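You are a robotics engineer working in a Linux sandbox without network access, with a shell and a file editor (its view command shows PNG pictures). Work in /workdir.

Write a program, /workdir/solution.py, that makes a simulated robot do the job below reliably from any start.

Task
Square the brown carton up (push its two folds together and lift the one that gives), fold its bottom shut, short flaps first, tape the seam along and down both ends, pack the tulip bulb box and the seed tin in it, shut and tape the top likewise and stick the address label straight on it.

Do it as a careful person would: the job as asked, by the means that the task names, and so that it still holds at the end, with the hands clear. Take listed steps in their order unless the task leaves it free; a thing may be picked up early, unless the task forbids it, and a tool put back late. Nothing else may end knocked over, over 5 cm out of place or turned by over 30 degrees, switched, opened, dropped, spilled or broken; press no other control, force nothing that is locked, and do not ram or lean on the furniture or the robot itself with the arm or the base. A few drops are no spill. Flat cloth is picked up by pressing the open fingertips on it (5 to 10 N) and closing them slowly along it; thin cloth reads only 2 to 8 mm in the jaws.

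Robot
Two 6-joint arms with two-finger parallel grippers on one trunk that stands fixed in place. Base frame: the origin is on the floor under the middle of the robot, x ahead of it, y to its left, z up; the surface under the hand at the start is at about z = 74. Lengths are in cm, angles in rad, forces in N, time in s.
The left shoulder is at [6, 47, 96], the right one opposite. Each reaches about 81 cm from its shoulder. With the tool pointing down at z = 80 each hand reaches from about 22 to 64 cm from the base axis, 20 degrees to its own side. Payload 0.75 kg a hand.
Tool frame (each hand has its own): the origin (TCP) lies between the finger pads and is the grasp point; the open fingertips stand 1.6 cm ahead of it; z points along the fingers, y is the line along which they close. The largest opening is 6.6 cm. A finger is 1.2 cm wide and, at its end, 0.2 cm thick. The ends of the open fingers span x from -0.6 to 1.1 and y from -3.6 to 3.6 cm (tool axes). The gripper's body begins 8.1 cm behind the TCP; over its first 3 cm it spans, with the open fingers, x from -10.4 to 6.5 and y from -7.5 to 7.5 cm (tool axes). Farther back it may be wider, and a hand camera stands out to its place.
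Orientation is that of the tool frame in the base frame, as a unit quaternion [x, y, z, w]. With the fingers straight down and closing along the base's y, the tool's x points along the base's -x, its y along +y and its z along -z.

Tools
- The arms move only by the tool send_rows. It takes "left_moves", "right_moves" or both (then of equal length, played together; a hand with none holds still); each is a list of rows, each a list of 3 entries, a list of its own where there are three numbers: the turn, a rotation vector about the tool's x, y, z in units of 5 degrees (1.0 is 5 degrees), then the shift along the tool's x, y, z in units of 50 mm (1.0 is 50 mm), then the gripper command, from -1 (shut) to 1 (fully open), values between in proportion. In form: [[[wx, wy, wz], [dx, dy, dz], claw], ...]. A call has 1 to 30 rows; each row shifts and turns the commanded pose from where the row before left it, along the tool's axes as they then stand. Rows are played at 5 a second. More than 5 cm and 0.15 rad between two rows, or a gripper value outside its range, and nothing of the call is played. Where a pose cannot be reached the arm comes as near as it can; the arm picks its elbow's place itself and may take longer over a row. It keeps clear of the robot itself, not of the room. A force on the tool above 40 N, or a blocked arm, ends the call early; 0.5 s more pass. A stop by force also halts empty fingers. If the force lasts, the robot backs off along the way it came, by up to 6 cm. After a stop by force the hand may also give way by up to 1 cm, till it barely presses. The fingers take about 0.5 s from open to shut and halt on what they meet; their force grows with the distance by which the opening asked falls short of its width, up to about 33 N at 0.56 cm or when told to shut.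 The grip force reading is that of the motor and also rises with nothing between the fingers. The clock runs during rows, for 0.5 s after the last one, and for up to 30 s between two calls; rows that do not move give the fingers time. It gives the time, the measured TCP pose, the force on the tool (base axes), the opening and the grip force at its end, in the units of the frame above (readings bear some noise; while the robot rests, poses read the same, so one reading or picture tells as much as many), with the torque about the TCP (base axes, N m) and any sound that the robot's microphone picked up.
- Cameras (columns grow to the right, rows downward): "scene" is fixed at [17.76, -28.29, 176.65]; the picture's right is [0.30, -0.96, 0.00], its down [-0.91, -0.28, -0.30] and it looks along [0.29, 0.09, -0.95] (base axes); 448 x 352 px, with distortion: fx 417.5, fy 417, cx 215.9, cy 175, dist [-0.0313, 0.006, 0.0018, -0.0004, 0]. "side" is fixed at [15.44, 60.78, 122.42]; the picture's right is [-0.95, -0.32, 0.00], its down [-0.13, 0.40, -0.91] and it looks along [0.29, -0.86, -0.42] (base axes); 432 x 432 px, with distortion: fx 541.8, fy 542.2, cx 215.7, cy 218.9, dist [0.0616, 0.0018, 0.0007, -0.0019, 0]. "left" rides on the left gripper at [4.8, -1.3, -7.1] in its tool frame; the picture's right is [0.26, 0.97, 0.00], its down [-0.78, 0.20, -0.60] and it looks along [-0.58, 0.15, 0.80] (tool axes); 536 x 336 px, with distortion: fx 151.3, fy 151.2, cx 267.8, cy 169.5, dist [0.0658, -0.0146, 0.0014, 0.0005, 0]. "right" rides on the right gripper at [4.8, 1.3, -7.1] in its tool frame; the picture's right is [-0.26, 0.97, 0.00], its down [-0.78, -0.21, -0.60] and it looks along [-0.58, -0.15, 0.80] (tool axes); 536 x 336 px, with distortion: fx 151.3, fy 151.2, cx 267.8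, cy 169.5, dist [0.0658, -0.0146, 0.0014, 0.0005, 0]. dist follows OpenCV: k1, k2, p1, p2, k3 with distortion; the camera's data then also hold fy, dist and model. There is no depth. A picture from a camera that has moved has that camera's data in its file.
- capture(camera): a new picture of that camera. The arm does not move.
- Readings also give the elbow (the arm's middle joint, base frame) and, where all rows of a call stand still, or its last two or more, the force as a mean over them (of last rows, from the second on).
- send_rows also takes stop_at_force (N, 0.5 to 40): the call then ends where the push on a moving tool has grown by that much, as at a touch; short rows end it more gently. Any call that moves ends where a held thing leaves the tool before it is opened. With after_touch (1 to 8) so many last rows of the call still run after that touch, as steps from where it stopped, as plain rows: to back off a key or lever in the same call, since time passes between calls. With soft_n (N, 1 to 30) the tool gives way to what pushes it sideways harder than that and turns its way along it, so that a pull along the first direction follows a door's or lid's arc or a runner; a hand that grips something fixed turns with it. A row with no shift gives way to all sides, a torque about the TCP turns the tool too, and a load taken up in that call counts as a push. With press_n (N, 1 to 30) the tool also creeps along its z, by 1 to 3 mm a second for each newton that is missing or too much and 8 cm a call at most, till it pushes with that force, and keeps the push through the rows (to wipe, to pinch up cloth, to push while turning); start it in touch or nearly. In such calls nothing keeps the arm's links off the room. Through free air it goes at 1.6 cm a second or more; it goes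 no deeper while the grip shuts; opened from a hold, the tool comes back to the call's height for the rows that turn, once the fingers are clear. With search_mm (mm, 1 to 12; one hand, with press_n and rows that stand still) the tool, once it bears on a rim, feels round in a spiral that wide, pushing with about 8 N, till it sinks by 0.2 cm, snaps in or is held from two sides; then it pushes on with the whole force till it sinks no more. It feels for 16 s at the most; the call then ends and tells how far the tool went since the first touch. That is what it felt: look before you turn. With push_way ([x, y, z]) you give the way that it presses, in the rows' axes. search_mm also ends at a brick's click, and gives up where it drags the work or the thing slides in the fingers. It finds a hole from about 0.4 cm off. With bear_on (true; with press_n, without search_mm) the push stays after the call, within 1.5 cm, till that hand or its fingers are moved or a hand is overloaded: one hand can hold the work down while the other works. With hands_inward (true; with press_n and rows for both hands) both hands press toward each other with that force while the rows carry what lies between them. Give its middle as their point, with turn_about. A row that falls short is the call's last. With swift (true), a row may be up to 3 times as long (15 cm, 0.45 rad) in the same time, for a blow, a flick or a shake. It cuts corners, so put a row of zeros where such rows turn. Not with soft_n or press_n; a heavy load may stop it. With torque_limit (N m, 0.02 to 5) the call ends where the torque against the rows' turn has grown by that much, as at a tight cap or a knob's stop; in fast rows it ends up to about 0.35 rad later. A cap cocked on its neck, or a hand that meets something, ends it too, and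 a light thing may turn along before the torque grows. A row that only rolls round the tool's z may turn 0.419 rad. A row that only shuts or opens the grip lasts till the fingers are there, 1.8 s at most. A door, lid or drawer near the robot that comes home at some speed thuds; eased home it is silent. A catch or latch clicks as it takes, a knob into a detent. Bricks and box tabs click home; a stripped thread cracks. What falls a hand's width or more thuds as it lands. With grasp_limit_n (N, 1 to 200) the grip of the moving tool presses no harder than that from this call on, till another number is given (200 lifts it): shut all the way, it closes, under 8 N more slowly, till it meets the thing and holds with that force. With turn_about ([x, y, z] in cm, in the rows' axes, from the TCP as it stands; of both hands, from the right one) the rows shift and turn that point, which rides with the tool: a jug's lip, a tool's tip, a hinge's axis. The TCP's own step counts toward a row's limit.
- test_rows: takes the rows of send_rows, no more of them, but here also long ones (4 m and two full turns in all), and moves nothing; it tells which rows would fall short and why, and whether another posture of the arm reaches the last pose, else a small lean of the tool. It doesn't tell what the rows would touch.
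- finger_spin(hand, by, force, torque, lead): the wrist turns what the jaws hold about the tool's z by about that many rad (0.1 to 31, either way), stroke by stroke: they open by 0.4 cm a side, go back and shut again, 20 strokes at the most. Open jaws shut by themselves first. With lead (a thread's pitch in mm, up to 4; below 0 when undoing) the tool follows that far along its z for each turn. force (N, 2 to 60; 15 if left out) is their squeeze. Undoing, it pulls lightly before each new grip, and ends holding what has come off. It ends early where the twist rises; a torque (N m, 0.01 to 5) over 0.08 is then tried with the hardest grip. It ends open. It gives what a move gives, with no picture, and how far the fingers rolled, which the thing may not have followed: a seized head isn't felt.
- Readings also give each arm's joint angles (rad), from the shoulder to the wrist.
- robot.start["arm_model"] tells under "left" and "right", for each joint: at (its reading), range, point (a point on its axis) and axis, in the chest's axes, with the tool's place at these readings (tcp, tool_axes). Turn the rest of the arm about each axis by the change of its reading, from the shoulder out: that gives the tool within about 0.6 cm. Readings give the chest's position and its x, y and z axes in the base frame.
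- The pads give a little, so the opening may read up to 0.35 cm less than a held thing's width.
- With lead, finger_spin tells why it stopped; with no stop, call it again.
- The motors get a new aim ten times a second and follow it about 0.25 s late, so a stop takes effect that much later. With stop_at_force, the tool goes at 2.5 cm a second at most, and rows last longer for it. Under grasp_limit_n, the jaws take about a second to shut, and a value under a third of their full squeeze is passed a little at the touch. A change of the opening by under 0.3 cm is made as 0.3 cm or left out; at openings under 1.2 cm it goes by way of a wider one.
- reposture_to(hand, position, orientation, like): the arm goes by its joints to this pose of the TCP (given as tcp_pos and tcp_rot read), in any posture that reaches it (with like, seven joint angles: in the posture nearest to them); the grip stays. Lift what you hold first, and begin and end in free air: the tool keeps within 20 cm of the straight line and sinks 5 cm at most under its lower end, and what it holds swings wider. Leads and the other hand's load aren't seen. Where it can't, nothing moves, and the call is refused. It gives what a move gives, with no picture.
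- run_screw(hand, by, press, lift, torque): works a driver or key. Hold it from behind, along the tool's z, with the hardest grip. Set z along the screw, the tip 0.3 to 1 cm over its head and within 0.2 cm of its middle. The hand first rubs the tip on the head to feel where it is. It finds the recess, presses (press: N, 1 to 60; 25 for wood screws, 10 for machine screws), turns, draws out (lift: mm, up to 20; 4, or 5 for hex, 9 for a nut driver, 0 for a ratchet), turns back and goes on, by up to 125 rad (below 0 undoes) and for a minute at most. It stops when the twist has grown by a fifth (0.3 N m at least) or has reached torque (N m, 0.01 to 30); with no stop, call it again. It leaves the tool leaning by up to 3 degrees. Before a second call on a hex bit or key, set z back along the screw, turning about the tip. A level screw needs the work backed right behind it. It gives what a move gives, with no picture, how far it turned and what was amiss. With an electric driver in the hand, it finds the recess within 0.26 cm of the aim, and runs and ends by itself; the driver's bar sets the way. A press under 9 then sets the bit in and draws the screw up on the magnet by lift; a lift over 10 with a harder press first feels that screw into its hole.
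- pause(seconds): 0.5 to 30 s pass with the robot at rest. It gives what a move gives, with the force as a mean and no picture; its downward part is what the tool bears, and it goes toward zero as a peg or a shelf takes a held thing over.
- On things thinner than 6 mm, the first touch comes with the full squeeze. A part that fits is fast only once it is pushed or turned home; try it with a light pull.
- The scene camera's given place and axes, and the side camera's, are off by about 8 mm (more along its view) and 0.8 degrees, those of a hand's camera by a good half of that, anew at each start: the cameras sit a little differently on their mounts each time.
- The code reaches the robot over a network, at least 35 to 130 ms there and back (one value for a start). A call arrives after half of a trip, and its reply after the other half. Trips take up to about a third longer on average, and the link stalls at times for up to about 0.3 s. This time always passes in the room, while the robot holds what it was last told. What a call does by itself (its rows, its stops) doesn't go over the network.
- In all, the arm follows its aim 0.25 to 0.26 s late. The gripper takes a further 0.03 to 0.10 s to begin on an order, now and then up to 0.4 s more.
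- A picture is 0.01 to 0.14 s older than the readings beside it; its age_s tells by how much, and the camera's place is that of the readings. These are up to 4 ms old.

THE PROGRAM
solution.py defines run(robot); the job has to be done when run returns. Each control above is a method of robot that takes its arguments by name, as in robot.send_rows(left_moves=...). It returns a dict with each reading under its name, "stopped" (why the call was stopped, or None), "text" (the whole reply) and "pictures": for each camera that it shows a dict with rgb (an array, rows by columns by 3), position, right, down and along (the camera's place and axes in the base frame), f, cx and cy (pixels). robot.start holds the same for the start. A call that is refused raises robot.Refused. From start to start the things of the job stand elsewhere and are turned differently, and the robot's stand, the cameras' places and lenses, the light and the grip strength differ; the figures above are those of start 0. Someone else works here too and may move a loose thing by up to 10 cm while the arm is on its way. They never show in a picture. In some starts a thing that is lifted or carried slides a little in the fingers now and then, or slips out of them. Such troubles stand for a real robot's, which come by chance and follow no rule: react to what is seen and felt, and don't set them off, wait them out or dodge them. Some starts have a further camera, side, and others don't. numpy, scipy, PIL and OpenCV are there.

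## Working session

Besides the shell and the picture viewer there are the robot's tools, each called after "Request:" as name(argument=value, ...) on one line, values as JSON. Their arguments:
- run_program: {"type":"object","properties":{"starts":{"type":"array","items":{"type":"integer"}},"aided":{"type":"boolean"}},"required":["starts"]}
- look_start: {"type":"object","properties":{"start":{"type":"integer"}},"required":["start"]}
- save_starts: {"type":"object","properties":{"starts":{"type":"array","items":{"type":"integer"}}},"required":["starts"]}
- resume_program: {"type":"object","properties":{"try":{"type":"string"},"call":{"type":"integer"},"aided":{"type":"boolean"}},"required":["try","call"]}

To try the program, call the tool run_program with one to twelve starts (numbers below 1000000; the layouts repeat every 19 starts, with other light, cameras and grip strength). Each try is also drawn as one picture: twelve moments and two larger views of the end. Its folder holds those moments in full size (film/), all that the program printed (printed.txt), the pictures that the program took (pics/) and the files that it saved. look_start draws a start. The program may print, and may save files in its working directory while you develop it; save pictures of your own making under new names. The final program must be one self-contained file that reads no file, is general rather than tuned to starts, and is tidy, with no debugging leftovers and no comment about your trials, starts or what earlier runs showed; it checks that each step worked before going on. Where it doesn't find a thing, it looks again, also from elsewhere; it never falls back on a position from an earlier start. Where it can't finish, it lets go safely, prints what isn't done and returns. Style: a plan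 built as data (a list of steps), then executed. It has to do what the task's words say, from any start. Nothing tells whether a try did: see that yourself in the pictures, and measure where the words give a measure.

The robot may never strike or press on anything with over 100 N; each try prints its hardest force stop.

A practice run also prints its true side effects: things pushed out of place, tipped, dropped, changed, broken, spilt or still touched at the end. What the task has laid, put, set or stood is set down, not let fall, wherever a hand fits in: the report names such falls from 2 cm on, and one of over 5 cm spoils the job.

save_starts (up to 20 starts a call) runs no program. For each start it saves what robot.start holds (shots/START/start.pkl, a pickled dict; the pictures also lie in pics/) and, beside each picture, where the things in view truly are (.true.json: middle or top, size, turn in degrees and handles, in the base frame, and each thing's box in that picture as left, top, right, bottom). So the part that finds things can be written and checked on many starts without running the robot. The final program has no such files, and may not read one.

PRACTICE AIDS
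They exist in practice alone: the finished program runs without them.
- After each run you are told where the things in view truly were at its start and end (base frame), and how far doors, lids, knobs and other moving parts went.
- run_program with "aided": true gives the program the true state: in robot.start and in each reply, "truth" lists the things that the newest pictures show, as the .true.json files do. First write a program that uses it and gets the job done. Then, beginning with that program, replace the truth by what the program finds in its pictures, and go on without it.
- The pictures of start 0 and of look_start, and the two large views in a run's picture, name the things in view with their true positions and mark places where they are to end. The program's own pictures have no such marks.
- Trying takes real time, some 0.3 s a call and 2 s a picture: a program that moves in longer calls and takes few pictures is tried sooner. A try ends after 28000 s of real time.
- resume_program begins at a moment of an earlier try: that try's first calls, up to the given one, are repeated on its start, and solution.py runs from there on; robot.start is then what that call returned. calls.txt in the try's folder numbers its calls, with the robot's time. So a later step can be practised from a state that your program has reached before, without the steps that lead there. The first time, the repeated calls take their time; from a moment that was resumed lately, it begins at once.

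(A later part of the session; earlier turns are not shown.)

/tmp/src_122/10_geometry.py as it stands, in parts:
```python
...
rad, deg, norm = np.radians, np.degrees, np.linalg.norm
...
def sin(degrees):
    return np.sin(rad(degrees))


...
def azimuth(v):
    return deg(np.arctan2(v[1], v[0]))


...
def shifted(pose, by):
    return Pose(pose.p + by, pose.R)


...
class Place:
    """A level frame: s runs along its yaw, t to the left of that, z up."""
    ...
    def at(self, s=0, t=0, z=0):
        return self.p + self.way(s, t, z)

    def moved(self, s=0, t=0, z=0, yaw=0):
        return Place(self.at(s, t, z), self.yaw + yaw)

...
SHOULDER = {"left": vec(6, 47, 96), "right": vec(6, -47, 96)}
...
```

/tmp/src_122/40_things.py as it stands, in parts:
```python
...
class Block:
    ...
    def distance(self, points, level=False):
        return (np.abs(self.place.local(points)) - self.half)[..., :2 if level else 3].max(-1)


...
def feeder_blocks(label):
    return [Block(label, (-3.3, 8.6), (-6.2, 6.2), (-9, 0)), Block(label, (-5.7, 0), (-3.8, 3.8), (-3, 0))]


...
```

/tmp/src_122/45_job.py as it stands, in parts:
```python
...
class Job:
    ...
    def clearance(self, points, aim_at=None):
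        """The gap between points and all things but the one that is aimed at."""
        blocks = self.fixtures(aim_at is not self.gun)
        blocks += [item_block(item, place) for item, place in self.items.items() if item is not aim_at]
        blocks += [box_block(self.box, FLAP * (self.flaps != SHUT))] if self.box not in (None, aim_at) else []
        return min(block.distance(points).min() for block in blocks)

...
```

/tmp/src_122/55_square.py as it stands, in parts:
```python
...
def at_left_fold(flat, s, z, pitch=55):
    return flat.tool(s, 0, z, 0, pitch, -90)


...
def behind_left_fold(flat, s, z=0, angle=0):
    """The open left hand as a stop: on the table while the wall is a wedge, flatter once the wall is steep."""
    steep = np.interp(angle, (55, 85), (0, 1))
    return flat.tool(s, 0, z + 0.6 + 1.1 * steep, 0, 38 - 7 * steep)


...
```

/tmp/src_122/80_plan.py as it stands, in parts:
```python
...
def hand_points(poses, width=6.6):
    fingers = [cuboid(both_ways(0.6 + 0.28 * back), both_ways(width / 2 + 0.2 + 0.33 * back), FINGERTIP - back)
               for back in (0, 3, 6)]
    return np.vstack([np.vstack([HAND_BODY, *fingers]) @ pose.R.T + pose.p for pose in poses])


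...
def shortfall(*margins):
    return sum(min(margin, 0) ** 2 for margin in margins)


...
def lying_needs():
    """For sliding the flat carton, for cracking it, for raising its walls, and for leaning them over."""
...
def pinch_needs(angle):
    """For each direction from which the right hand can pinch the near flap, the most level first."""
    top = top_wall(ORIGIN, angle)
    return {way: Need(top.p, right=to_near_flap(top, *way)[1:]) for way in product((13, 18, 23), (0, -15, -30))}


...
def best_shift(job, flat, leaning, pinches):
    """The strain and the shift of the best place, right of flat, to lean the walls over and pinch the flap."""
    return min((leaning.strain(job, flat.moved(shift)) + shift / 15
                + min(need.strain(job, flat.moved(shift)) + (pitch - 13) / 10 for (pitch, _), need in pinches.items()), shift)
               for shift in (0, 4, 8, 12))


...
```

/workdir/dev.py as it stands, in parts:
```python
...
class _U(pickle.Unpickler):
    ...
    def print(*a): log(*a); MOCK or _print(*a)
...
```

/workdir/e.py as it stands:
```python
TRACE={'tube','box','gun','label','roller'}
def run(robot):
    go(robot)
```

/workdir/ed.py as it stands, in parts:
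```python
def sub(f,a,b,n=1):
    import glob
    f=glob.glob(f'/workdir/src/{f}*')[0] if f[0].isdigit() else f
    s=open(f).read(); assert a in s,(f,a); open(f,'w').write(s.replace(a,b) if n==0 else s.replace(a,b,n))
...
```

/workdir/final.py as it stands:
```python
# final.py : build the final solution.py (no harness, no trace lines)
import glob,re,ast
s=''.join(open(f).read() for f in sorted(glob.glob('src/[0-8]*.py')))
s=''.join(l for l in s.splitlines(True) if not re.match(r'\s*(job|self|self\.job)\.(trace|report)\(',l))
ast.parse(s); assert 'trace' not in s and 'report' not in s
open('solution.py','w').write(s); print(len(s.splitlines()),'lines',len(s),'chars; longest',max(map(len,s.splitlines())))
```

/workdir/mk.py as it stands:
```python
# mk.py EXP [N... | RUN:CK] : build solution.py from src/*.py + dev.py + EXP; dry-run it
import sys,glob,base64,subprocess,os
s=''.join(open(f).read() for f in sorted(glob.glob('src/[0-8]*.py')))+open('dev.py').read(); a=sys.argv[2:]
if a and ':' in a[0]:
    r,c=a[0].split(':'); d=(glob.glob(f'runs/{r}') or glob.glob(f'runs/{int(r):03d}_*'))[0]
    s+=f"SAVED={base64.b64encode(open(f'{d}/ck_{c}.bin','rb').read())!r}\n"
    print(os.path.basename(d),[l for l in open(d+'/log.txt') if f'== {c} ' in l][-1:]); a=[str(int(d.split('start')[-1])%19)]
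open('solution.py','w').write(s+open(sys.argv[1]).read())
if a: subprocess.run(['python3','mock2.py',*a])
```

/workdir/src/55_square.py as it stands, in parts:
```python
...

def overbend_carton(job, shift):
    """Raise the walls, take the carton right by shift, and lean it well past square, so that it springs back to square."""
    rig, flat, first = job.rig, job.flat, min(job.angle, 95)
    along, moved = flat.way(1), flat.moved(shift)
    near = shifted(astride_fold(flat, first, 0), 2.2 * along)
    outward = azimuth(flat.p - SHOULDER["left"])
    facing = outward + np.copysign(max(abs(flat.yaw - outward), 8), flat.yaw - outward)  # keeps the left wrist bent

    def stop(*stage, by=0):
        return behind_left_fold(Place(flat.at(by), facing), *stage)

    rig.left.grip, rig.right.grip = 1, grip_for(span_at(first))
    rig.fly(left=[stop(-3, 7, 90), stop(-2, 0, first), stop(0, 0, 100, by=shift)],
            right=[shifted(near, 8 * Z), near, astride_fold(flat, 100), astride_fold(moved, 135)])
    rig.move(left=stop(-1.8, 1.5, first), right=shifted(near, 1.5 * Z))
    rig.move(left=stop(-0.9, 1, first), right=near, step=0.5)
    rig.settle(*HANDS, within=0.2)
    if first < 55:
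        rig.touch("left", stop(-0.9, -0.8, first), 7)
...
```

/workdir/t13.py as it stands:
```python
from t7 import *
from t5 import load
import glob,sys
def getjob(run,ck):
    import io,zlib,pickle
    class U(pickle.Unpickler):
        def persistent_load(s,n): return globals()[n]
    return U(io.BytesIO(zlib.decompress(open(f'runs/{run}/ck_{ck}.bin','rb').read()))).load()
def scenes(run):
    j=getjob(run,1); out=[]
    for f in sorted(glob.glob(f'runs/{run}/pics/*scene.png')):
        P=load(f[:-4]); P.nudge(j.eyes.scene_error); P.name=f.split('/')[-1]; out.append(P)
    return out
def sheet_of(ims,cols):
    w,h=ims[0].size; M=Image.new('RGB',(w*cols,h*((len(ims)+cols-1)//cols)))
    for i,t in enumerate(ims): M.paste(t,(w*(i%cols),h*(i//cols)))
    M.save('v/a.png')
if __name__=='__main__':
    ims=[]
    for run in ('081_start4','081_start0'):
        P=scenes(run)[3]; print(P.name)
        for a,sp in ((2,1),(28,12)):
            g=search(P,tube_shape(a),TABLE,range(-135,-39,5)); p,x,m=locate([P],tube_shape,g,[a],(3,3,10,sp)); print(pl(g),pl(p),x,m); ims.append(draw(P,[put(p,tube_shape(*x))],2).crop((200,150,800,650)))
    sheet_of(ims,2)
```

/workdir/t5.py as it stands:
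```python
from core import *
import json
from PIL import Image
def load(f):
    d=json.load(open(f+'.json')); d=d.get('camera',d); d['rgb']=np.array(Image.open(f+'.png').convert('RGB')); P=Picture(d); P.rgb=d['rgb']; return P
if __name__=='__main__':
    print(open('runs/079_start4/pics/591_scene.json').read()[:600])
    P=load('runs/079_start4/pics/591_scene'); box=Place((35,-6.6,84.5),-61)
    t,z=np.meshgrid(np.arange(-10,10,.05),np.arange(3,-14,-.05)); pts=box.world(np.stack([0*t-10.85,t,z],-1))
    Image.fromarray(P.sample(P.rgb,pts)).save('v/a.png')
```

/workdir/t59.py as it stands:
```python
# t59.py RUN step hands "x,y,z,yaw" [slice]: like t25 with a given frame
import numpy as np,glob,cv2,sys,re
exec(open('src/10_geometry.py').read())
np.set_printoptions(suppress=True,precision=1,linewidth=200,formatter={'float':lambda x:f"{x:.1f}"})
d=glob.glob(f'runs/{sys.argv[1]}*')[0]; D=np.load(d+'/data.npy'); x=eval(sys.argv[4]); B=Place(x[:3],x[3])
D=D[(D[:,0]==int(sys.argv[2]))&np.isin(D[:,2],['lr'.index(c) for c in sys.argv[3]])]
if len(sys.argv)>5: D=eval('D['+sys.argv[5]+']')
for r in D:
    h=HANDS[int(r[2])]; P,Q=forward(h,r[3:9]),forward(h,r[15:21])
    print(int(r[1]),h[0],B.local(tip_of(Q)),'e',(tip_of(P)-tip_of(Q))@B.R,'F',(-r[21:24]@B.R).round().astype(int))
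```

```bash
cd /workdir && python3 t59.py 126_start135 6 l "35,-5.5,74,-96" 0:14; cat src/80_plan.py; cat src/40_things.py | sed -n 1,116p
```

```text
147 l [-45.8 -20.8 32.0] e [0.0 -0.3 -0.0] F [-2 -1  1]
148 l [-19.2 -12.6 34.1] e [-0.1 -0.3 -0.1] F [4 2 3]
149 l [-19.2 -12.6 34.1] e [0.0 -0.3 -0.1] F [4 3 3]
151 l [-45.8 -20.8 32.0] e [0.1 -0.1 0.4] F [-1  0 -2]
152 l [-45.5 -19.7 30.2] e [0.1 -0.1 0.1] F [ 0  0 -2]
154 l [-45.8 -20.8 32.0] e [-0.0 -0.3 0.1] F [ 0 -1  0]
155 l [-2.3 0.3 32.4] e [0.0 0.1 -0.2] F [3 4 1]
157 l [-2.9 -0.4 7.4] e [0.1 0.1 -0.1] F [ 3  3 -2]
158 l [-1.8 -0.3 1.0] e [0.1 0.6 0.9] F [ 19  17 -21]
160 l [-1.7 0.3 1.9] e [0.1 -0.1 0.1] F [ 7  5 -2]
161 l [-5.6 0.4 6.9] e [0.3 0.3 0.8] F [-4 -4  4]
164 l [-5.0 1.2 32.5] e [-0.2 -0.1 0.8] F [-4 -3  0]
165 l [-45.8 -20.8 32.0] e [-0.1 -0.3 0.3] F [ 0 -1 -2]
167 l [-45.5 -19.7 30.2] e [-0.0 -0.3 0.0] F [ 0 -1 -2]


# ---------------------------------------------------------------- finding room for each stage

HAND_BODY = np.vstack([cuboid((-1.3, 1.3), np.linspace(-7.5, 7.5, 5), (-9.8, -7.5)),
                       cuboid((-10.6, -6), (-2.3, 0, 2.3), (-14, -10)),
                       cuboid(6.5, (-2, 2), -8.3), cuboid(5.3, (-2, 2), -7.2),
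                       cuboid((-2.5, 2.5), (-3, 3), (-22, -18, -14))])


def hand_points(poses, width=6.6):
    fingers = [cuboid(both_ways(0.6 + 0.28 * back), both_ways(width / 2 + 0.2 + 0.33 * back), FINGERTIP - back)
               for back in (0, 3, 6)]
    return np.vstack([np.vstack([HAND_BODY, *fingers]) @ pose.R.T + pose.p for pose in poses])


def sheet(s, t, z):
    """Points all over a level rectangle with these ends."""
    return cuboid(*[np.linspace(*ends, int(abs(ends[1] - ends[0]) / 3.5) + 2) for ends in (s, t)], z)


def shortfall(*margins):
    return sum(min(margin, 0) ** 2 for margin in margins)


class Need:
    """What a stage needs, in the carton's frame: free room, table underfoot, and hands in reach."""

    def __init__(self, room, feet=None, width=6.6, taping=False, **poses):
        self.room = np.vstack([room, *[hand_points(path, width) for path in poses.values()]])
        self.feet, self.taping, self.poses = feet, taping, poses

    def strain(self, job, place):
        points = place.world(self.room) + Z
        points = points[points[:, 2] < TABLE + 16]
        gaps = vec(*[block.distance(points).min(initial=9) for block in job.fixtures(not self.taping)])
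        margins = [*2 * (gaps - 1.5), *5 * (gaps - 0.9)]
        for hand, path in self.poses.items():
            path = [place.pose(pose) for pose in path]
            reach = [stretch(hand, pose) for pose in path]
            joints = vec(PARK[hand], *[q - job.rig.arms[hand].offset for pose in path for q in postures(hand, pose)])
            margins += [58.5 - max(reach), 5 * (60 - max(reach)), (min(reach) - 20) / 2,
                        15 * (np.abs(joints[:, 4]).min() - 0.25), 30 * (JOINT_HIGH[1] - 0.07 - joints[:, 1].max())]
        if self.feet is not None:
            margins.append(job.inland(place.world(self.feet)).min() / 2)
        return shortfall(*margins)


@cache
def lying_needs():
    """For sliding the flat carton, for cracking it, for raising its walls, and for leaning them over."""
    across = both_ways(HIGH + FLAP - 1)
    feet, body = cuboid((0, 2 * LONG), both_ways(HIGH + 4), 0), sheet((1, FLAT - 1), across, 0.5)
    leaning = np.vstack([sheet((-z, 2 * LONG), both_ways(HIGH + FLAP + 0.5), z) for z in (0, 4, 7.5, 11)])
    stops = [behind_left_fold(ORIGIN, s, 0, angle) for s, angle in product((-3, 0), (0, 100))]
    return (Need(body),
            Need(body, feet, 0, left=[at_left_fold(ORIGIN, s, 0) for s in (1, -2)],
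                 right=[at_right_fold(ORIGIN, 1, z) for z in (0, 10)]),
            Need(body, left=stops, right=[shifted(astride_fold(ORIGIN, 15, 0), 2.2 * X)]),
            Need(leaning, feet, left=stops, right=[astride_fold(ORIGIN, 135)]))


@cache
def pinch_needs(angle):
    """For each direction from which the right hand can pinch the near flap, the most level first."""
    top = top_wall(ORIGIN, angle)
    return {way: Need(top.p, right=to_near_flap(top, *way)[1:]) for way in product((13, 18, 23), (0, -15, -30))}


@cache
def standing_needs(level):
    """With the upper creases at level: for setting the carton down, for folding its flaps, and for taping them."""
    low, turned, slack = TABLE - level, *((0, 2) if level == ON_FLAPS else (180, 1))
    body = sheet(both_ways(LONG + slack), both_ways(WIDE + slack), (low + 2, low + 5))
    feet = cuboid(both_ways(LONG + 2 * slack - 4), both_ways(WIDE + 2 * slack - 4), 0)
    left, right = ([at_ends(ORIGIN.moved(z=-HIGH - 1.3 * cos(turned)), way * turned, 3, turned / 10, 15 * way)[hand] for way in (1, -1)]
                   for hand in HANDS)
    stages = (-15, 3, -5), (-15, -5, 0), (13, -4.5, -90), (17, -3, -42)
    gun = np.vstack([GUN_BODY, cuboid((22, 24.7), 2, (-3, 0, 3))])
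    return (Need(body, feet, left=left, right=right + [ORIGIN.tool(0, WIDE, 5, 90, 87, -90)] * (level == ON_FLAPS)),
            Need(Z, left=[at_short_flap(ORIGIN, -1, 100, -25, 25), at_far_flap(ORIGIN, 90), across_seam(ORIGIN)]),
            Need(np.vstack([gun @ pose.R.T + pose.p for pose in (gun_over(ORIGIN, *stage) for stage in stages)]), taping=True,
                 right=[with_gun(held_pose(*HELD), ORIGIN, *stage) for stage in stages]))


def standing_place(job, level, needs, distance, slew):
    """A free place at about that distance from the left shoulder, with the seam pointing to it within slew."""
    rated = []
    for az, farther, yaw in product(range(-76, -51), (-6, -4.5, -3, -2, -1, 0, 1, 2), range(-slew, 13, 4)):
        place = Place((*(SHOULDER["left"] + (distance + farther) * heading(az))[:2], level), az + yaw)
        dislike = ((az + 61) / 10) ** 2 + (farther / (1.5 if farther > 0 else 4)) ** 2 + (1.2 * yaw / slew) ** 2
        rated.append((sum(need.strain(job, place) for need in needs) + dislike, place))
    return min(rated, key=lambda r: r[0])[1]


def best_shift(job, flat, leaning, pinches):
    """The strain and the shift of the best place, right of flat, to lean the walls over and pinch the flap."""
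    return min((leaning.strain(job, flat.moved(shift)) + shift / 15
                + min(need.strain(job, flat.moved(shift)) + (pitch - 13) / 10 for (pitch, _), need in pinches.items()), shift)
               for shift in (0, 4, 8, 12))


def opening_strain(job, flat):
    """How ill suited a place is for opening the carton; the right arm pushes hard only on a line near its shoulder."""
    _, cracking, raising, _ = lying_needs()
    return (cracking.strain(job, flat) + raising.strain(job, flat)
            + shortfall((18 - abs(flat.yaw + 88)) / 4, (40 + flat.local(SHOULDER["right"])[1]) / 3))


def lying_strain(job, flat):
    return opening_strain(job, flat) + best_shift(job, flat, lying_needs()[-1], pinch_needs(85))[0]


def lying_place(job):
    """Where to square the carton: where it lies, unless there is too little room or reach there."""
    start, sliding = job.flat, lying_needs()[0]

    def effort(place):
        return norm(place.at(FLAT / 2) - start.at(FLAT / 2)) / 10 + abs(place.yaw - start.yaw) / 8 + (place is not start)

    places = [start] + [Place((x, y, TABLE), start.yaw + yaw) for x, y, yaw in
                        product(range(26, 51, 2), range(-18, 7, 2), range(-24, 25, 6))]
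    places.sort(key=lambda place: effort(place) + opening_strain(job, place))
    return min(places[:60], key=lambda place: effort(place) + lying_strain(job, place)
               + sum(sliding.strain(job, start.toward(place, share)) for share in (0.3, 0.6)))


def label_grips(job):
    """Azimuths and pitches of the left fingers at the label, each with the room that it needs and its drawback."""
    grips = []
    for az, pitch in product((-20, -30, -10, -40), (12, 20, 28, 34)):
        way = to_label(job.label, az, pitch)
        room = hand_points(way[1:6], 3.3)
        grips.append((az, pitch, room, ((az + 15) / 15) ** 2 + (pitch - 12) / 8 + shortfall(
            2 * (STAND.distance(room).min() - 0.7), 20 * (job.rig.left.posture(way + to_carton(job.box, az)[:2])[0] - 0.1))))
    return grips


def label_strain(job, box, az, pitch, room, drawback):
    return drawback + shortfall(2 * (box_block(box).distance(room).min() - 1.7)) + Need(Z, left=to_carton(ORIGIN, az)[2:]).strain(job, box)


def labelling_place(job):
    """Where the shut carton leaves the left hand room at the feeder; it slides only lengthwise, on an arc."""
    ends = at_ends(ORIGIN.moved(z=1.3 - HIGH), 180, 3, 18)
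    sliding = Need(sheet(both_ways(LONG), both_ways(WIDE), -5), cuboid(both_ways(LONG - 3), both_ways(WIDE - 3), 0),
                   left=[ends["left"]], right=[ends["right"]])
    box, grips = job.box, label_grips(job)

    def cost(place):
        return (min(label_strain(job, place, *grip) for grip in grips)
                + (place is not box) * (1 + norm(place.p - box.p) / 10 + sliding.strain(job, place)))

    def stiffness(place):
        return shortfall(*[20 * (job.rig.arms[hand].posture(way)[0] - 0.08) for hand, way in shifting_ways(box, place).items()])

    places = [box.moved(yaw=by / 2).moved(way, yaw=by / 2) for way, by in product(range(3, 20, 2), range(-40, 11, 10))]
    return min([box] + sorted(places, key=cost)[:12], key=lambda place: cost(place) + (place is not box) * stiffness(place))


def working_room(job):
    """Points that the carton and the hands will sweep in the stages still to come before packing."""
    points = [job.places["bottom"].world(need.room) for need in standing_needs(ON_FLAPS)]
    points += [job.places["packing"].world(standing_needs(ON_BOTTOM)[0].room)]
    sliding, cracking, raising, leaning = lying_needs()
    flat = job.places["flat"]
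    shift = best_shift(job, flat, leaning, pinch_needs(85))[1]
    points += [job.flat.toward(flat, share).world(sliding.room) for share in (0, 0.5)]
    points += [flat.world(cracking.room), flat.world(raising.room), flat.moved(shift).world(leaning.room)]
    points = np.vstack(points)
    return points[points[:, 2] < TABLE + 11]


def item_strain(job, item, place, room, margin=0):
    """How badly an item at place is in the way, or out of easy reach."""
    reach = norm((place.p - SHOULDER["left"])[:2])
    beside = box_block(job.places["packing"]).distance(place.world(cuboid(0, both_ways(4 * item.oblong), 0)), level=True).min()
    return shortfall(item_block(item, place).distance(room).min() - 2 - margin, beside - 6.5 - margin, 57 - margin - reach, (reach - 24) / 2)


def footprint(item, place):
    return place.world(sheet(both_ways(item.length / 2), both_ways(item.width / 2), 1))


def crowding(points, blocks):
    return shortfall(*[2 * (block.distance(points, level=True).min() - 3) for block in blocks])


def waiting_places(job, item, room, blocks):
    """The best free places on the table for an item, each with its cost."""
    start, rated = job.items[item], []
    for x, y, yaw in product(range(20, 60, 2), range(0, 44, 2), range(-90, 90, 30) if item.oblong else [0]):
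        place = Place((x, y, TABLE), start.yaw * item.oblong + yaw)
        points = footprint(item, place)
        footing = job.inland(points).min() - 2
        if footing > -1:
            rated.append((item_strain(job, item, place, room, 1) + item_strain(job, item, place, room, 4) / 20
                          + norm(place.p - start.p) / 20 + abs(yaw) / 120 + shortfall(2 * footing) + crowding(points, blocks), place))
    return sorted(rated, key=lambda r: r[0])[:60]


def waiting_place(job, item, room):
    """Where an item can wait, leaving a place for the other one if that has to move as well."""
    other = TIN if item == TULIPS else TULIPS
    ours = waiting_places(job, item, room, [*job.fixtures(), item_block(other, job.items[other])])
    moves = not job.box and item_strain(job, other, job.items[other], room) > 0.1
    theirs = [(cost, footprint(other, place)) for cost, place in waiting_places(job, other, room, job.fixtures())] if moves else []
    return min(ours, key=lambda r: r[0] + min(
        (cost + crowding(points, [item_block(item, r[1])]) for cost, points in theirs), default=0))[1]


# ---------------------------------------------------------------- the things' measures and shapes

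CARD, FLAP = 0.35, 7.5
LONG, WIDE, HIGH = 10.68, 7.68, 5.15  # from the carton's middle to its walls' and long flaps' creases
FLAT = 2 * (LONG + WIDE)  # from fold to fold of the flat carton
ON_FLAPS, ON_BOTTOM = TABLE + 2 * HIGH + FLAP - 0.05, TABLE + 2 * HIGH + 0.1  # heights of the upper creases
ROLLER, ROLLER_RADIUS = vec(23.45, -3.27, 0), 1.25  # in the gun's frame, from the handle's middle
NOSE, GUN_LEVEL = 24.0, TABLE + 2.9
GUN_WEIGHT, GUN_CENTRE = 4.0, vec(13, 1.2, 0)
GUN_BODY = np.vstack([drum(12.4, 2.5, (-2.9, 2.7), 5.5), cuboid((-6, 0, 6), (-1.2, 1.2), (-1.7, 1.7)),
                      cuboid((22, 24.7), (-4.5, -2), (-2.9, 0, 2.7))])
PAD_GRIP = 1.07  # torque (N cm) that the pads hold for each newton of squeeze
PINCH = 0.6  # how far ahead of the TCP a handle pivots
LABEL, LABEL_LEVEL = (11.4, 7.6), TABLE + 7.5

# An item's stowage: how far right of the carton's middle it goes, and the turn, tilt and lean of the hand there.
Item = namedtuple("Item", "name length width height oblong weight stowage")
TULIPS = Item("tulip bulb box", 13.0, 5.2, 7.0, True, 1.5, (-0.3, 90, 5, 0))
TIN = Item("seed tin", 5.5, 5.5, 7.5, False, 1.0, (-5.7, 141, 1, 16))


def both_ways(half):
    return -half, half


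def tube_shape(angle):
    """The lying carton, from its left fold, with its side walls raised by angle."""
    s, z = 2 * WIDE * cos(angle), 2 * WIDE * abs(sin(angle))
    ends, width = vec(0.22, 2 * LONG - 0.22), both_ways(HIGH + FLAP + 0.1)
    return [("card", np.vstack([cuboid(ends, width, (0, CARD)), cuboid(ends + s, width, z + 1.5 * CARD)]))]


def box_shape(level, shear=0, near=0, far=0, left=0, right=0, *sway):
    """The standing carton, from the middle of its upper creases, with its flaps bent in by these angles."""
    def walls(z):
        return cuboid(both_ways(LONG + CARD / 2), both_ways(WIDE + CARD / 2), z)

    def flap(out, half, reach, z, angle):
        crease = np.outer(both_ways(half), np.cross(Z, out)) + (reach + CARD / 2) * out + z * Z
        return np.vstack([crease, crease + FLAP * (cos(angle) * Z - sin(angle) * out)])

    parts = [walls((-2 * HIGH, 0))]
    if level == ON_FLAPS:
        parts.append(np.vstack([walls(-2 * HIGH), walls(TABLE - level) + (*sway, 0)]))
    if near < 80:
        parts += [flap(-Y, LONG - 0.2, WIDE, 0, near), flap(Y, LONG - 0.2, WIDE, 0, far)]
    if left < 30:
        parts += [flap(-X, WIDE - 0.3, LONG, -0.4, left), flap(X, WIDE - 0.3, LONG, -0.4, right)]
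    parts = [("card", part) for part in parts] + [("lit card", walls(CARD / 2))] * int(near >= 80)
    return [(shade, part + np.outer(part[:, 1] * sin(shear), X)) for shade, part in parts]


def item_shape(item):
    if item.oblong:
        return [("pale", cuboid(both_ways(item.length / 2), both_ways(item.width / 2), (0, item.height)))]
    return [("metal", drum(0, 0, item.height, item.width / 2))]


def label_shape():
    return [("paper", cuboid(both_ways(LABEL[0] / 2), both_ways(LABEL[1] / 2), 0))]


def feeder_shape():
    """The label, and the feeder's top on three sides of it."""
    rims = ((6.2, 8.5), (-6, 6)), ((-3, 8), (4.3, 6)), ((-3, 8), (-6, -4.3))
    return label_shape() + [("grey", cuboid(s, t, 0)) for s, t in rims]


def gun_rest(roll, dip):
    """How the gun rests over a point of the table, rolled about its handle and with its nose dipping."""
    R = turn(Y, dip) @ turn(X, roll)
    return Pose(-(GUN_BODY @ R.T)[:, 2].min() * Z, R)


def gun_shape(pose=Pose(0 * Z, np.eye(3))):
    """The gun's handle and roll, and what else shows from above: the hub, the side plate or, on edge, the tape."""
    plate = vec((5, -1.4, -2.8), (24.1, -3.9, -2.8), (24.2, -3, -2.8), (16, 4.3, -2.8), (5, 4.3, -2.8))
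    tape = np.vstack([cuboid(s, t, (-2.4, 2.4)) for s, t in ((14, -2), (24.3, -2.2), (24.5, -3.5))])
    side = round(pose.R[2, 2])
    parts = [("red", cuboid((-6, 5.5 + side / 2), (-1.2, 1.2), (-1.7, 1.7))), ("card", drum(12.4, 2.5, (-2.4, 2.4), 5.5)),
             {1: ("red", drum(12.4, 2.5, 2.5, 3.8)), 0: ("card", tape), -1: ("pale", plate)}[side]]
    return [(shade, corners @ pose.R.T + pose.p) for shade, corners in parts]


class Block:
    """A level box that stands for a thing in the way."""

    def __init__(self, place, s, t, z):
        low, high = vec(s, t, z).T
        self.place, self.half = place.moved(*(low + high) / 2), (high - low) / 2

    def distance(self, points, level=False):
        return (np.abs(self.place.local(points)) - self.half)[..., :2 if level else 3].max(-1)


def item_block(item, place):
    return Block(place, both_ways(item.length / 2), both_ways(item.width / 2), (0, item.height))


def box_block(box, flaps=0):
    return Block(box, both_ways(LONG + CARD / 2), both_ways(WIDE + CARD / 2), (TABLE - box.p[2], CARD + flaps))


def feeder_blocks(label):
    return [Block(label, (-3.3, 8.6), (-6.2, 6.2), (-9, 0)), Block(label, (-5.7, 0), (-3.8, 3.8), (-3, 0))]


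def gun_blocks(gun):
    return [Block(gun, s, t, (-4, 2.9)) for s, t in (((-6, 6), (-1.2, 1.2)), ((5, 18), (-3, 8)), ((18, 24.7), (-4.5, 3)))]


ORIGIN = Place((0, 0, 0), 0)
STAND = Block(ORIGIN, (-40, STAND_FRONT), (-90, 90), (0, STAND_TOP))
MOUNT = Block(Place(SHOULDER["right"], 0), (-12, 12), (-12, 12), (-22, 0))
```

```bash
cd /workdir && grep -n "def getjob" -A8 t13.py; cat > t72.py <<'EOF'
from t13 import *
for d in sorted(glob.glob('runs/1[12]*_start*')):
    run=d[5:]
    if int(run[:3])<115: continue
    try: j=getjob(run,6)
    except Exception as e: continue
    f=j.flat; B=feeder_blocks(j.label)
    c=lambda P,w:min(b.distance(hand_points(P,w)).min() for b in B)
    a=c([at_left_fold(f,s,0) for s in (0,-1.8)],0)
    out=[]
    for dl,t in ((0,0),(8,0),(16,0),(0,-1.5),(8,-1.5),(16,-1.5)):
        g=f.moved(t=t,yaw=dl); out.append(c([behind_left_fold(g,s-3.3*sin(dl),0,an) for s in (-2,-0.5) for an in (0,100)],6.6))
    if min(a,out[0])<2: print(run,int(run.split('t')[-1])%19,f.p[:2].round(1),round(f.yaw),round(a,1),np.round(out,1),best_shift(j,f,lying_needs()[-1],pinch_needs(85))[1])
EOF
python3 t72.py
```

```text
4:def getjob(run,ck):
5-    import io,zlib,pickle
6-    class U(pickle.Unpickler):
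7-        def persistent_load(s,n): return globals()[n]
8-    return U(io.BytesIO(zlib.decompress(open(f'runs/{run}/ck_{ck}.bin','rb').read()))).load()
9-def scenes(run):
10-    j=getjob(run,1); out=[]
11-    for f in sorted(glob.glob(f'runs/{run}/pics/*scene.png')):
12-        P=load(f[:-4]); P.nudge(j.eyes.scene_error); P.name=f.split('/')[-1]; out.append(P)
115_start32 13 [31.  -9.5] -70 0.7 [2.7 4.2 5.2 4.1 5.6 6.6] 12
115_start36 17 [41.1 -2. ] -87 0.9 [0.1 0.1 0.1 0.1 0.1 0.1] 8
115_start59 2 [31.6 -7.3] -90 0.7 [2.5 3.8 5.2 4.  5.3 6.7] 4
115_start60 3 [37.6 -2. ] -88 0.7 [1.9 3.3 4.8 3.4 4.7 6.3] 12
115_start61 4 [37.2  1.5] -95 1.9 [4.2 5.8 7.  5.7 7.3 8.5] 0
115_start63 6 [33.5 -3.5] -82 0.7 [2.8 4.2 5.9 4.2 5.7 7.4] 8
115_start64 7 [34.   3.3] -83 0.7 [1.8 3.3 4.2 3.1 4.6 5.2] 12
115_start65 8 [34.6 -3.1] -84 0.7 [1.6 2.7 4.1 3.1 4.2 5.6] 8
116_start32 13 [30.8 -9.5] -77 0.7 [1.9 3.3 4.9 3.4 4.8 6.3] 4
116_start36 17 [40.9 -1.9] -88 0.9 [0.1 0.1 0.1 0.1 0.1 0.1] 8
116_start59 2 [30. -7.] -90 1.2 [4.1 5.3 6.8 5.6 6.8 8.3] 4
116_start64 7 [33.5  3.6] -84 0.7 [2.2 3.7 4.4 3.5 5.  5.7] 12
116_start68 11 [ 33.2 -11.5] -89 0.7 [3.2 4.3 5.7 4.7 5.8 7.2] 4
116_start70 13 [31.4 -9.7] -77 0.7 [1.4 2.8 4.4 2.9 4.3 5.8] 4
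116_start72 15 [40.7 -0.1] -102 0.7 [3.2 4.4 5.7 4.7 5.9 7.2] 4
116_start74 17 [42.  -2.3] -84 1.4 [0.1 0.1 0.1 0.3 0.1 0.1] 4
116_start78 2 [31.8 -6.9] -91 0.7 [2.3 3.6 5.  3.8 5.1 6.5] 4
118_start79 3 [37.8 -1.8] -88 0.7 [2.  3.3 4.9 3.5 4.8 6.3] 12
118_start83 7 [31.   2.1] -87 1.0 [3.1 4.7 6.  4.5 6.1 7. ] 12
118_start84 8 [33.6 -3.3] -82 0.7 [2.9 4.1 5.5 4.4 5.6 7. ] 8
118_start87 11 [ 33.3 -11.4] -89 0.7 [3.  4.1 5.5 4.5 5.6 7. ] 4
118_start89 13 [31.8 -9.3] -76 0.7 [1.  2.4 4.  2.5 3.9 5.5] 4
118_start93 17 [41.3 -1.8] -87 0.9 [0.1 0.1 0.1 0.1 0.1 0.1] 8
118_start94 18 [37.9 -1.9] -91 1.7 [4.  5.3 6.8 5.2 6.5 8.1] 4
118_start97 2 [30.9 -7.1] -89 0.7 [3.4 4.7 6.2 4.9 6.2 7.7] 4
122_start103 8 [33.3 -3.4] -80 0.7 [3.5 4.8 6.2 5.  6.2 7.7] 8
122_start106 11 [ 33.8 -11.3] -90 0.7 [2.3 3.4 4.8 3.8 4.9 6.3] 4
122_start107 12 [ 37.8 -10.1] -100 4.1 [1.7 1.8 2.2 2.2 2.2 3.1] 4
122_start108 13 [31.7 -9.9] -77 0.7 [1.  2.3 3.9 2.4 3.8 5.4] 4
122_start112 17 [40.2 -1.7] -88 0.3 [ 0.1  0.1 -0.4  0.1  0.1  0.1] 8
122_start113 18 [37.8 -1.8] -90 2.0 [4.4 5.7 7.2 5.6 6.9 8.5] 4
122_start116 2 [30.9 -7.4] -89 0.7 [3.5 4.8 6.3 5.  6.3 7.8] 4
122_start98 3 [37.9 -2.4] -88 0.7 [1.8 3.1 4.6 3.2 4.6 6.1] 12
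126_start101 6 [32.7 -3.8] -81 1.1 [3.6 5.  6.7 5.  6.4 8.1] 4
126_start102 7 [31.6  3.4] -87 1.0 [3.1 4.7 5.5 4.5 6.1 6.9] 12
126_start104 9 [36.3 -2.3] -83 1.1 [2.5 3.5 4.7 3.7 4.6 6.2] 4
126_start105 10 [36.3  1.4] -81 0.7 [2.2 3.4 4.8 3.7 4.9 6.3] 8
126_start110 15 [40.8  0.2] -100 0.7 [3.6 4.7 6.  5.1 6.2 7.5] 4
126_start131 17 [42.6 -1.7] -87 1.5 [0.1 0.1 0.1 0.1 0.1 0. ] 4
126_start135 2 [35.  -5.5] -96 0.7 [-0.9 -0.1  1.3  0.3  1.4  2.8] 12
126_start99 4 [37.6  1.9] -96 1.7 [3.6 5.2 6.4 5.1 6.7 7.9] 0
```

```bash
cd /workdir && cat > /tmp/p2.py <<'EOF'
from ed import *
sub('55','''def overbend_carton(job, shift):''','''def backing_place(job):
    """Where, and facing which way, the left hand backs the left fold: with its wrist bent and its body clear of things."""
    flat, outward = job.flat, azimuth(job.flat.p - SHOULDER["left"])

    def dislike(place):
        body = hand_points([behind_left_fold(place, s, 0, angle) for s, angle in product((-2, -0.5), (0, 100))])
        return (shortfall(2 * (job.clearance(body) - 1.4 - job.attempt), abs(place.yaw - outward) - 8)
                + norm(place.p - flat.p) / 3 + abs(place.yaw - flat.yaw) / 16)

    return min((flat.moved(-3.3 * sin(max(slew - 8, 0)), t, yaw=slew) for t, slew in product((0, -1.5), range(-8, 17, 2))), key=dislike)


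def overbend_carton(job, shift):''')
sub('55','''    outward = azimuth(flat.p - SHOULDER["left"])
    facing = outward + np.copysign(max(abs(flat.yaw - outward), 8), flat.yaw - outward)  # keeps the left wrist bent

    def stop(*stage, by=0):
        return behind_left_fold(Place(flat.at(by), facing), *stage)
''','''    backing = backing_place(job)

    def stop(*stage, by=0):
        return shifted(behind_left_fold(backing, *stage), by * along)
''')
EOF
PYTHONPATH=. python3 /tmp/p2.py; cat src/65_tape.py
```

```text
# ---------------------------------------------------------------- taping

def lifting_way(job, dip):
    """The way onto the gun's handle, up, round to where the gun points outward, and to the carton's right end."""
    gun, home, hanging = job.gun, job.places["gun"], held_pose(*HELD)
    facing, outward = gun.yaw + job.gun_roll, azimuth(home.p - SHOULDER["right"])
    ahead = np.clip(STAND_FRONT + 12 - gun.at(-6)[0], 0, 4)  # near the stand, the nose is not dragged back

    def way(lean, up, off, long_way):
        by = wrap(outward + off - facing)
        by -= long_way * np.copysign(360, by)
        lifting = [Pose(gun.at(1 + s, 0, 1 + z), aim(facing, pitch)) for s, z, pitch in ((0, 20, 90 - lean), (0, 0, 90 - lean), (2 + ahead, 14, 85 - lean))]
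        turning = [Pose(gun.moved(6 + ahead).toward(home.moved(7), share).at(z=up), aim(facing + share * by, pitch))
                   for share, pitch in np.linspace((0, 70 - abs(lean) / 2), (1, 70 + job.gun_roll / 9), 7)]
        return [*lifting, *turning, Pose(home.at(10, 0, 33), aim(outward + off, 15)),
                *[with_gun(hanging, job.box, *stage) for stage in ((22, 4, -15, -6), (18, 3, -10, -6))]]

    def clear(way):
        noses = [pose.p + far * (cos(job.gun_roll) * cos(dip) * np.cross(pose.R[:, 1], Z) - sin(dip) * Z)
                 for pose, far in product(way[4:-3], (14, NOSE))]
        return min(job.clearance(hand_points(way[:3]), gun) + 1, job.clearance(vec(*noses), gun) - 3)

    return best_way(job.rig.right, (way(*how) for how in product((0, 25, -25), (31, 26), (45, 60, 30), (0, 1))), clear=clear)


def topple_gun(job):
    """Ease a gun that stands on edge over, to the side with more room."""
    def room(side):
        points = gun.world(sheet((-5, NOSE), (3 * side, 14 * side), 0))
        return min(job.clearance(points, gun), job.inland(points).min() + 3)

    rig, gun = job.rig, job.gun.moved(z=GUN_LEVEL - job.gun.p[2])
    side = max((1, -1), key=room)
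    path = best_way(rig.right, ([gun.tool(12.6 * cos(job.gun_dip + 11), side * t, z, az, pitch) for t, z in ((-6, 16), (-6, 6), (5, 6), (5, 16))]
                                for az, pitch in product((0, 180), (90, 70))))
    rig.right.grip = -1
    rig.fly(right=path)
    rig.move(right=path[1:], step=1.2)
    rig.park("right")


def take_gun(job):
    """Pinch the handle from above, lift it so that the gun swings down in the pinch, and show it to the cameras."""
    if job.gun_roll == 90:
        topple_gun(job)
        job.find_gun()
        expect(job.gun_roll != 90, "the tape gun stands on edge")
    rig, path = job.rig, lifting_way(job, 52)
    rig.right.grip = 1
    rig.fly(right=path)
    rig.move(right=shifted(path[1], 3 * Z))
    rig.settle("right")
    rig.move(right=path[1], step=1)
    rig.jaws(rows=5, limit=200, right=-1)
    expect(1.8 < rig.right.width < 2.8, "the fingers missed the tape gun's handle")
    rig.move(right=path[2:-3], step=2.5, push={"right": GUN_WEIGHT * Z})
    rig.right.push = 0 * Z
    job.hold_gun(held_pose(*HELD))
    dip = deg(np.arccos(min(PAD_GRIP * rig.right.squeeze / (GUN_WEIGHT * GUN_CENTRE[0]), 0.75)))
    pitch = dip - HELD[0]
    for _ in range(3):
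        rig.move(right=[Pose(path[-3].p, aim(azimuth(path[-3].R[:, 2]), pitch)), *path[-2:]], step=2.5, hold=2)
        job.find_gun_in_hand()
        pitch -= 0.5 * (HELD[0] - job.slant)
        if job.slant > HELD[0] - 3:
            break
        rig.move(right=path[-2], step=2.5)


def gun_over(box, s, z, lean, t=0):
    """The gun's pose with the roller's middle at a point over the seam; it leans back by lean."""
    R = box.R @ turn(Y, -lean) @ np.column_stack([-Z, -X, Y])
    return Pose(box.at(s, t, z) - R @ ROLLER, R)


def with_gun(held, box, *stage):
    gun = gun_over(box, *stage)
    R = gun.R @ held.R.T
    return Pose(gun.p - R @ held.p, R)


class Strip:
    """Lays one strip: up the left end, along the seam, down the right end. Each 2 cm that stick are heard to rip."""

    WALL, TOP = LONG + CARD / 2 + ROLLER_RADIUS, CARD / 2 + ROLLER_RADIUS
    APPROACH = (20, 6, -20, -6), (8, 6, -15, -8), (-12, 5, -8, -8), (-15.5, 3, -5, -6)
    ASIDE = -1.4, 1.4, -3, 3

    def __init__(self, job):
        self.job, self.rig, self.box = job, job.rig, job.box
        self.stage, self.width = (-15, -5, 0), job.rig.right.width
        self.line = self.side = 0.0  # where the seam has been felt to be, and how far the arm has to aim off it

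    def hand(self, *stage):
        return with_gun(self.job.held, self.box, *stage)

    @property
    def roller(self):
        pose = self.rig.right.pose
        return self.box.local(pose.p + pose.R @ self.rig.right.lever)

    @property
    def lag(self):
        """How far the roller has given way, told by how far the handle has forced the jaws apart."""
        return np.interp(self.rig.right.width - self.width, (0.01, 0.04, 0.8), (0.6, 1.7, 7.5))

    def roll(self, s, z, lean, along=0, down=0, step=0.7, **options):
        """Move the roller, keeping it over the seam and pushing with these forces; give the number of rips."""
        stages = np.linspace(self.stage, (s, z, lean), int(abs(lean - self.stage[2]) / 6) + 2)[1:]
        self.stage, self.rig.heard = stages[-1], ""
        self.rig.move(right=[self.hand(*stage, self.line + self.side) for stage in stages], step=step,
                      push={"right": self.box.way(along, 0, -down)}, **options)
        self.side = np.clip(self.side + 0.5 * (self.line - self.roller[1]), -1.2, 1.2)
        self.job.trace("roller")
        return self.rig.heard.count("rip")

    def stick(self, stage, onward, off, along=0, down=0):
        """Roll on to a stage; where nothing rips, roll a little onward, then lift off and feel for the seam to either side."""
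        if self.roll(*stage, along, down):
            return
        stage, middle = vec(*stage) + (*onward, 0), self.line
        for by in (*self.ASIDE, None):
            if self.roll(*stage, 1.3 * along, 1.3 * down, hold=1):
                return
            expect(by and "snap" not in self.rig.heard, "the tape does not stick")
            if self.roll(*stage + (*off, 0)):
                self.roll(*stage, along, down)
                return
            self.line = middle + by
            self.roll(*stage + (*off, 0))

    def start(self):
        arm = self.rig.right
        self.rig.move(step=2.5, right=[self.hand(*stage) for stage in (*self.APPROACH, (-15.5, -2, 0, -2), self.stage)])
        for self.line in (0, *self.ASIDE):
            self.roll(-14, -5, -2, step=1.5)
            self.rig.settle("right", within=0.2)
            self.roll(-self.WALL - 0.5, -5, -2)
            bite, rips, free = 2.2, 0, arm.moment  # the gun gives way in the pinch
            for z in (-5, -4.5, -3.9):
                rips += self.roll(bite - self.WALL, z, 1, 5, hold=int(not rips))
                force = abs((arm.moment - free) @ arm.pose.R[:, 2]) / arm.lever[0]
                bite += np.clip(0.5 * (5 - force), 0, 0.8) * (not rips)
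            rips = rips or self.roll(-self.WALL - 1, -3.9, -2)
            if rips:
                break
        expect(rips, "the tape did not stick to the left end")
        if rips < 2:
            self.stick((bite - self.WALL, -3, 1), (0, 0.5), (-3.2, 0), 5)
        self.roll(bite - self.WALL, -1.2, 1, 5)
        self.roll(0.8 - self.WALL, -0.3, -2, 2)
        for s in (0.6 - self.WALL, -9):
            self.roll(s, self.TOP + 0.6, -4)

    def run_along(self):
        """The left hand makes way only once the tape has taken on both flaps."""
        force = 9
        self.roll(-9.4, self.TOP - 0.2, -4, 0, force, hold=1)
        expect(self.roller[2] > self.TOP - 1.2, "the roller is not on the carton")
        for s in np.linspace(-7.1, 6.7, 6):
            self.stick((s, self.TOP - 0.2, -6), (0.6, 0), (0, 1.2), 1, force)
            expect(self.lag < 3, "the roller has stuck")
            force = np.clip(force + 0.5 * (6 - self.rig.right.force[2]), 5, 16)
            if self.job.holding == across_seam:
                self.job.holding = beside_seam
                shift_hold(self.rig, "left", [round_gun(self.box), beside_seam(self.box)], 20, grip=-1)
        self.roll(9.4, self.TOP - 0.2, -6, 1, force)
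        self.roll(10, self.TOP + 0.3, -8)
        self.roll(self.WALL + 1.5, self.TOP + 1, -70, step=2.5)

    def finish(self):
        z = self.lag - 1.3
        self.roll(self.WALL + 1.7, z, -90, step=2)
        self.stick((self.WALL, z, -90), (-0.4, -0.5), (1.8, 0), -6)
        for z in np.arange(self.stage[1] - 0.6, -6, -0.6):
            ripped = self.roll(self.stage[0], z, -90, -7)
            if self.roller[2] - self.lag < (-3.1 if ripped else -5):
                break
        for lean in (-50, -40, -32, -24, -16):
            give = self.lag - 0.6
            self.roll(self.WALL - 0.5 * give * cos(lean), -4.3 - give * sin(lean), lean, -4, step=2)
            if "snap" in self.rig.heard:
                break
        self.rig.move(right=[self.hand(self.WALL + 6, -3, lean), self.hand(*self.APPROACH[0])], step=1.5, push={"right": 0 * Z})
        expect("snap" in self.rig.heard, "the blade did not cut the tape")

    def withdraw(self):
        """Take the gun off the carton from wherever it is."""
        stages = [stage for stage in self.APPROACH[::-1] if stage[0] > min(self.roller[0], 20) - 7]
        self.rig.move(right=[self.hand(*stage) for stage in stages], step=2, push={"right": 0 * Z})


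def return_gun(job):
    """Stand the gun on its nose and lower the handle till it lies as it lay."""
    rig, gun = job.rig, job.places["gun"]
    reach = (NOSE - job.held.R[:, 0] @ (PINCH * Z - job.held.p)) * X

    def hand(dip, pitch, az, up=0):
        pinch = gun.at(NOSE) + (up + 0.8 * sin(dip)) * Z - aim(gun.yaw + az, dip - 90) @ reach
        R = aim(gun.yaw + az, pitch)
        return Pose(pinch - PINCH * R[:, 2], R)

    def way(pitch, az):
        return [*[hand(66, 66 - job.slant, az, up) for up in (8, 2)],
                *[hand(dip, np.interp(dip, (0, 66), (pitch, 66 - job.slant)), np.interp(dip, (0, 30), (0.3 * az, az)))
                  for dip in range(66, -1, -11)]]

    Strip(job).withdraw()
    path = best_way(rig.right, (way(pitch, az) for az in (0, 15, 30) for pitch in (70, 52, 90)), onward=True)
    rig.move(right=path[:2], step=2.5)
    rig.settle("right", within=0.3)
    job.trace("gun")
    rig.right.bear()
    rig.move(right=path[2:], step=1.5)
    job.trace("gun")
    rig.jaws(rows=4, right=0.6)
    job.held = None
    rig.move(right=shifted(rig.right.target, 14 * Z))
    rig.park("right")
```

```bash
cd /workdir && cat ma.sh; ./ma.sh 2>&1 | cut -c1-200 | tail -60
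```

```text
#!/bin/bash
export OMP_NUM_THREADS=1 OPENBLAS_NUM_THREADS=1
python3 mock2.py 0 1 2 3 4 5 6 7 8 9 > /tmp/m1.txt 2>&1 &
python3 mock2.py 10 11 12 13 14 15 16 17 18 > /tmp/m2.txt 2>&1; wait; cat /tmp/m1.txt /tmp/m2.txt | sed "s/'//g; s/leaflet \[.*\]))\]//; s/calls //; s/rows //"
Traceback (most recent call last):
  File "/workdir/mock2.py", line 12, in <module>
    src=open(solution.py).read().split(\n); L0=[i for i,l in enumerate(src) if squaring the carton in l][0]; L1=[i for i,l in enumerate(src) if development harness in l][0]
                                                                                                                      ~~~~~~~~~~~~~~~~~~~~~~~~~~~~~~~~~~~~~~~~~~~~~~~~~~~~~~~~~~~^^^
IndexError: list index out of range
Traceback (most recent call last):
  File "/workdir/mock2.py", line 12, in <module>
    src=open(solution.py).read().split(\n); L0=[i for i,l in enumerate(src) if squaring the carton in l][0]; L1=[i for i,l in enumerate(src) if development harness in l][0]
                                                                                                                      ~~~~~~~~~~~~~~~~~~~~~~~~~~~~~~~~~~~~~~~~~~~~~~~~~~~~~~~~~~~^^^
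IndexError: list index out of range
```

```bash
cd /workdir && python3 mk.py e.py && ./ma.sh 2>&1 | cut -c1-220 | tail -60
```

```text
0 446 3237 21s {7.stand_carton r stand: 0.5}
1 446 3245 20s {7.stand_carton r stand: 0.6}
2 445 3216 20s {25.take_label l stand: 0.4}
3 430 3116 20s {7.stand_carton r stand: 0.5}
4 415 3024 20s {7.stand_carton r stand: 0.5, 14.go r gun: 0.4}
5 446 3215 21s {7.stand_carton r stand: 0.5}
6 430 3082 20s {7.stand_carton r stand: 0.3}
7 430 3130 20s {}
8 430 3089 19s {7.stand_carton r stand: 0.5}
9 416 3056 20s {7.stand_carton r stand: 0.7}
10 431 3144 22s {}
11 447 3210 20s {2.carry l feeder: 0.1}
12 429 3078 20s {}
13 433 3126 21s {7.stand_carton r room2: 0.0, 19.fold_far_flap l room1: 0.02, 20.shift_hold l room1: 0.01, 22.shift_hold l room1: 0.01}
14 430 3143 21s {}
15 428 3178 21s {}
16 418 3106 19s {14.go l stand: 0.6, 14.turn_over l stand: 0.6}
17 428 3143 21s {6.overbend_carton l feeder: 0.5, 14.go l feeder: -0.1, 14.turn_over l feeder: 0.0, 17.shift_carton l feeder: 0.2, 25.take_label l stand: 0.4}
18 432 3181 20s {7.stand_carton r stand: 0.5}
```

```bash
cd /workdir && python3 final.py && cp -r src /tmp/src_127
```

```text
2542 lines 118820 chars; longest 156
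```

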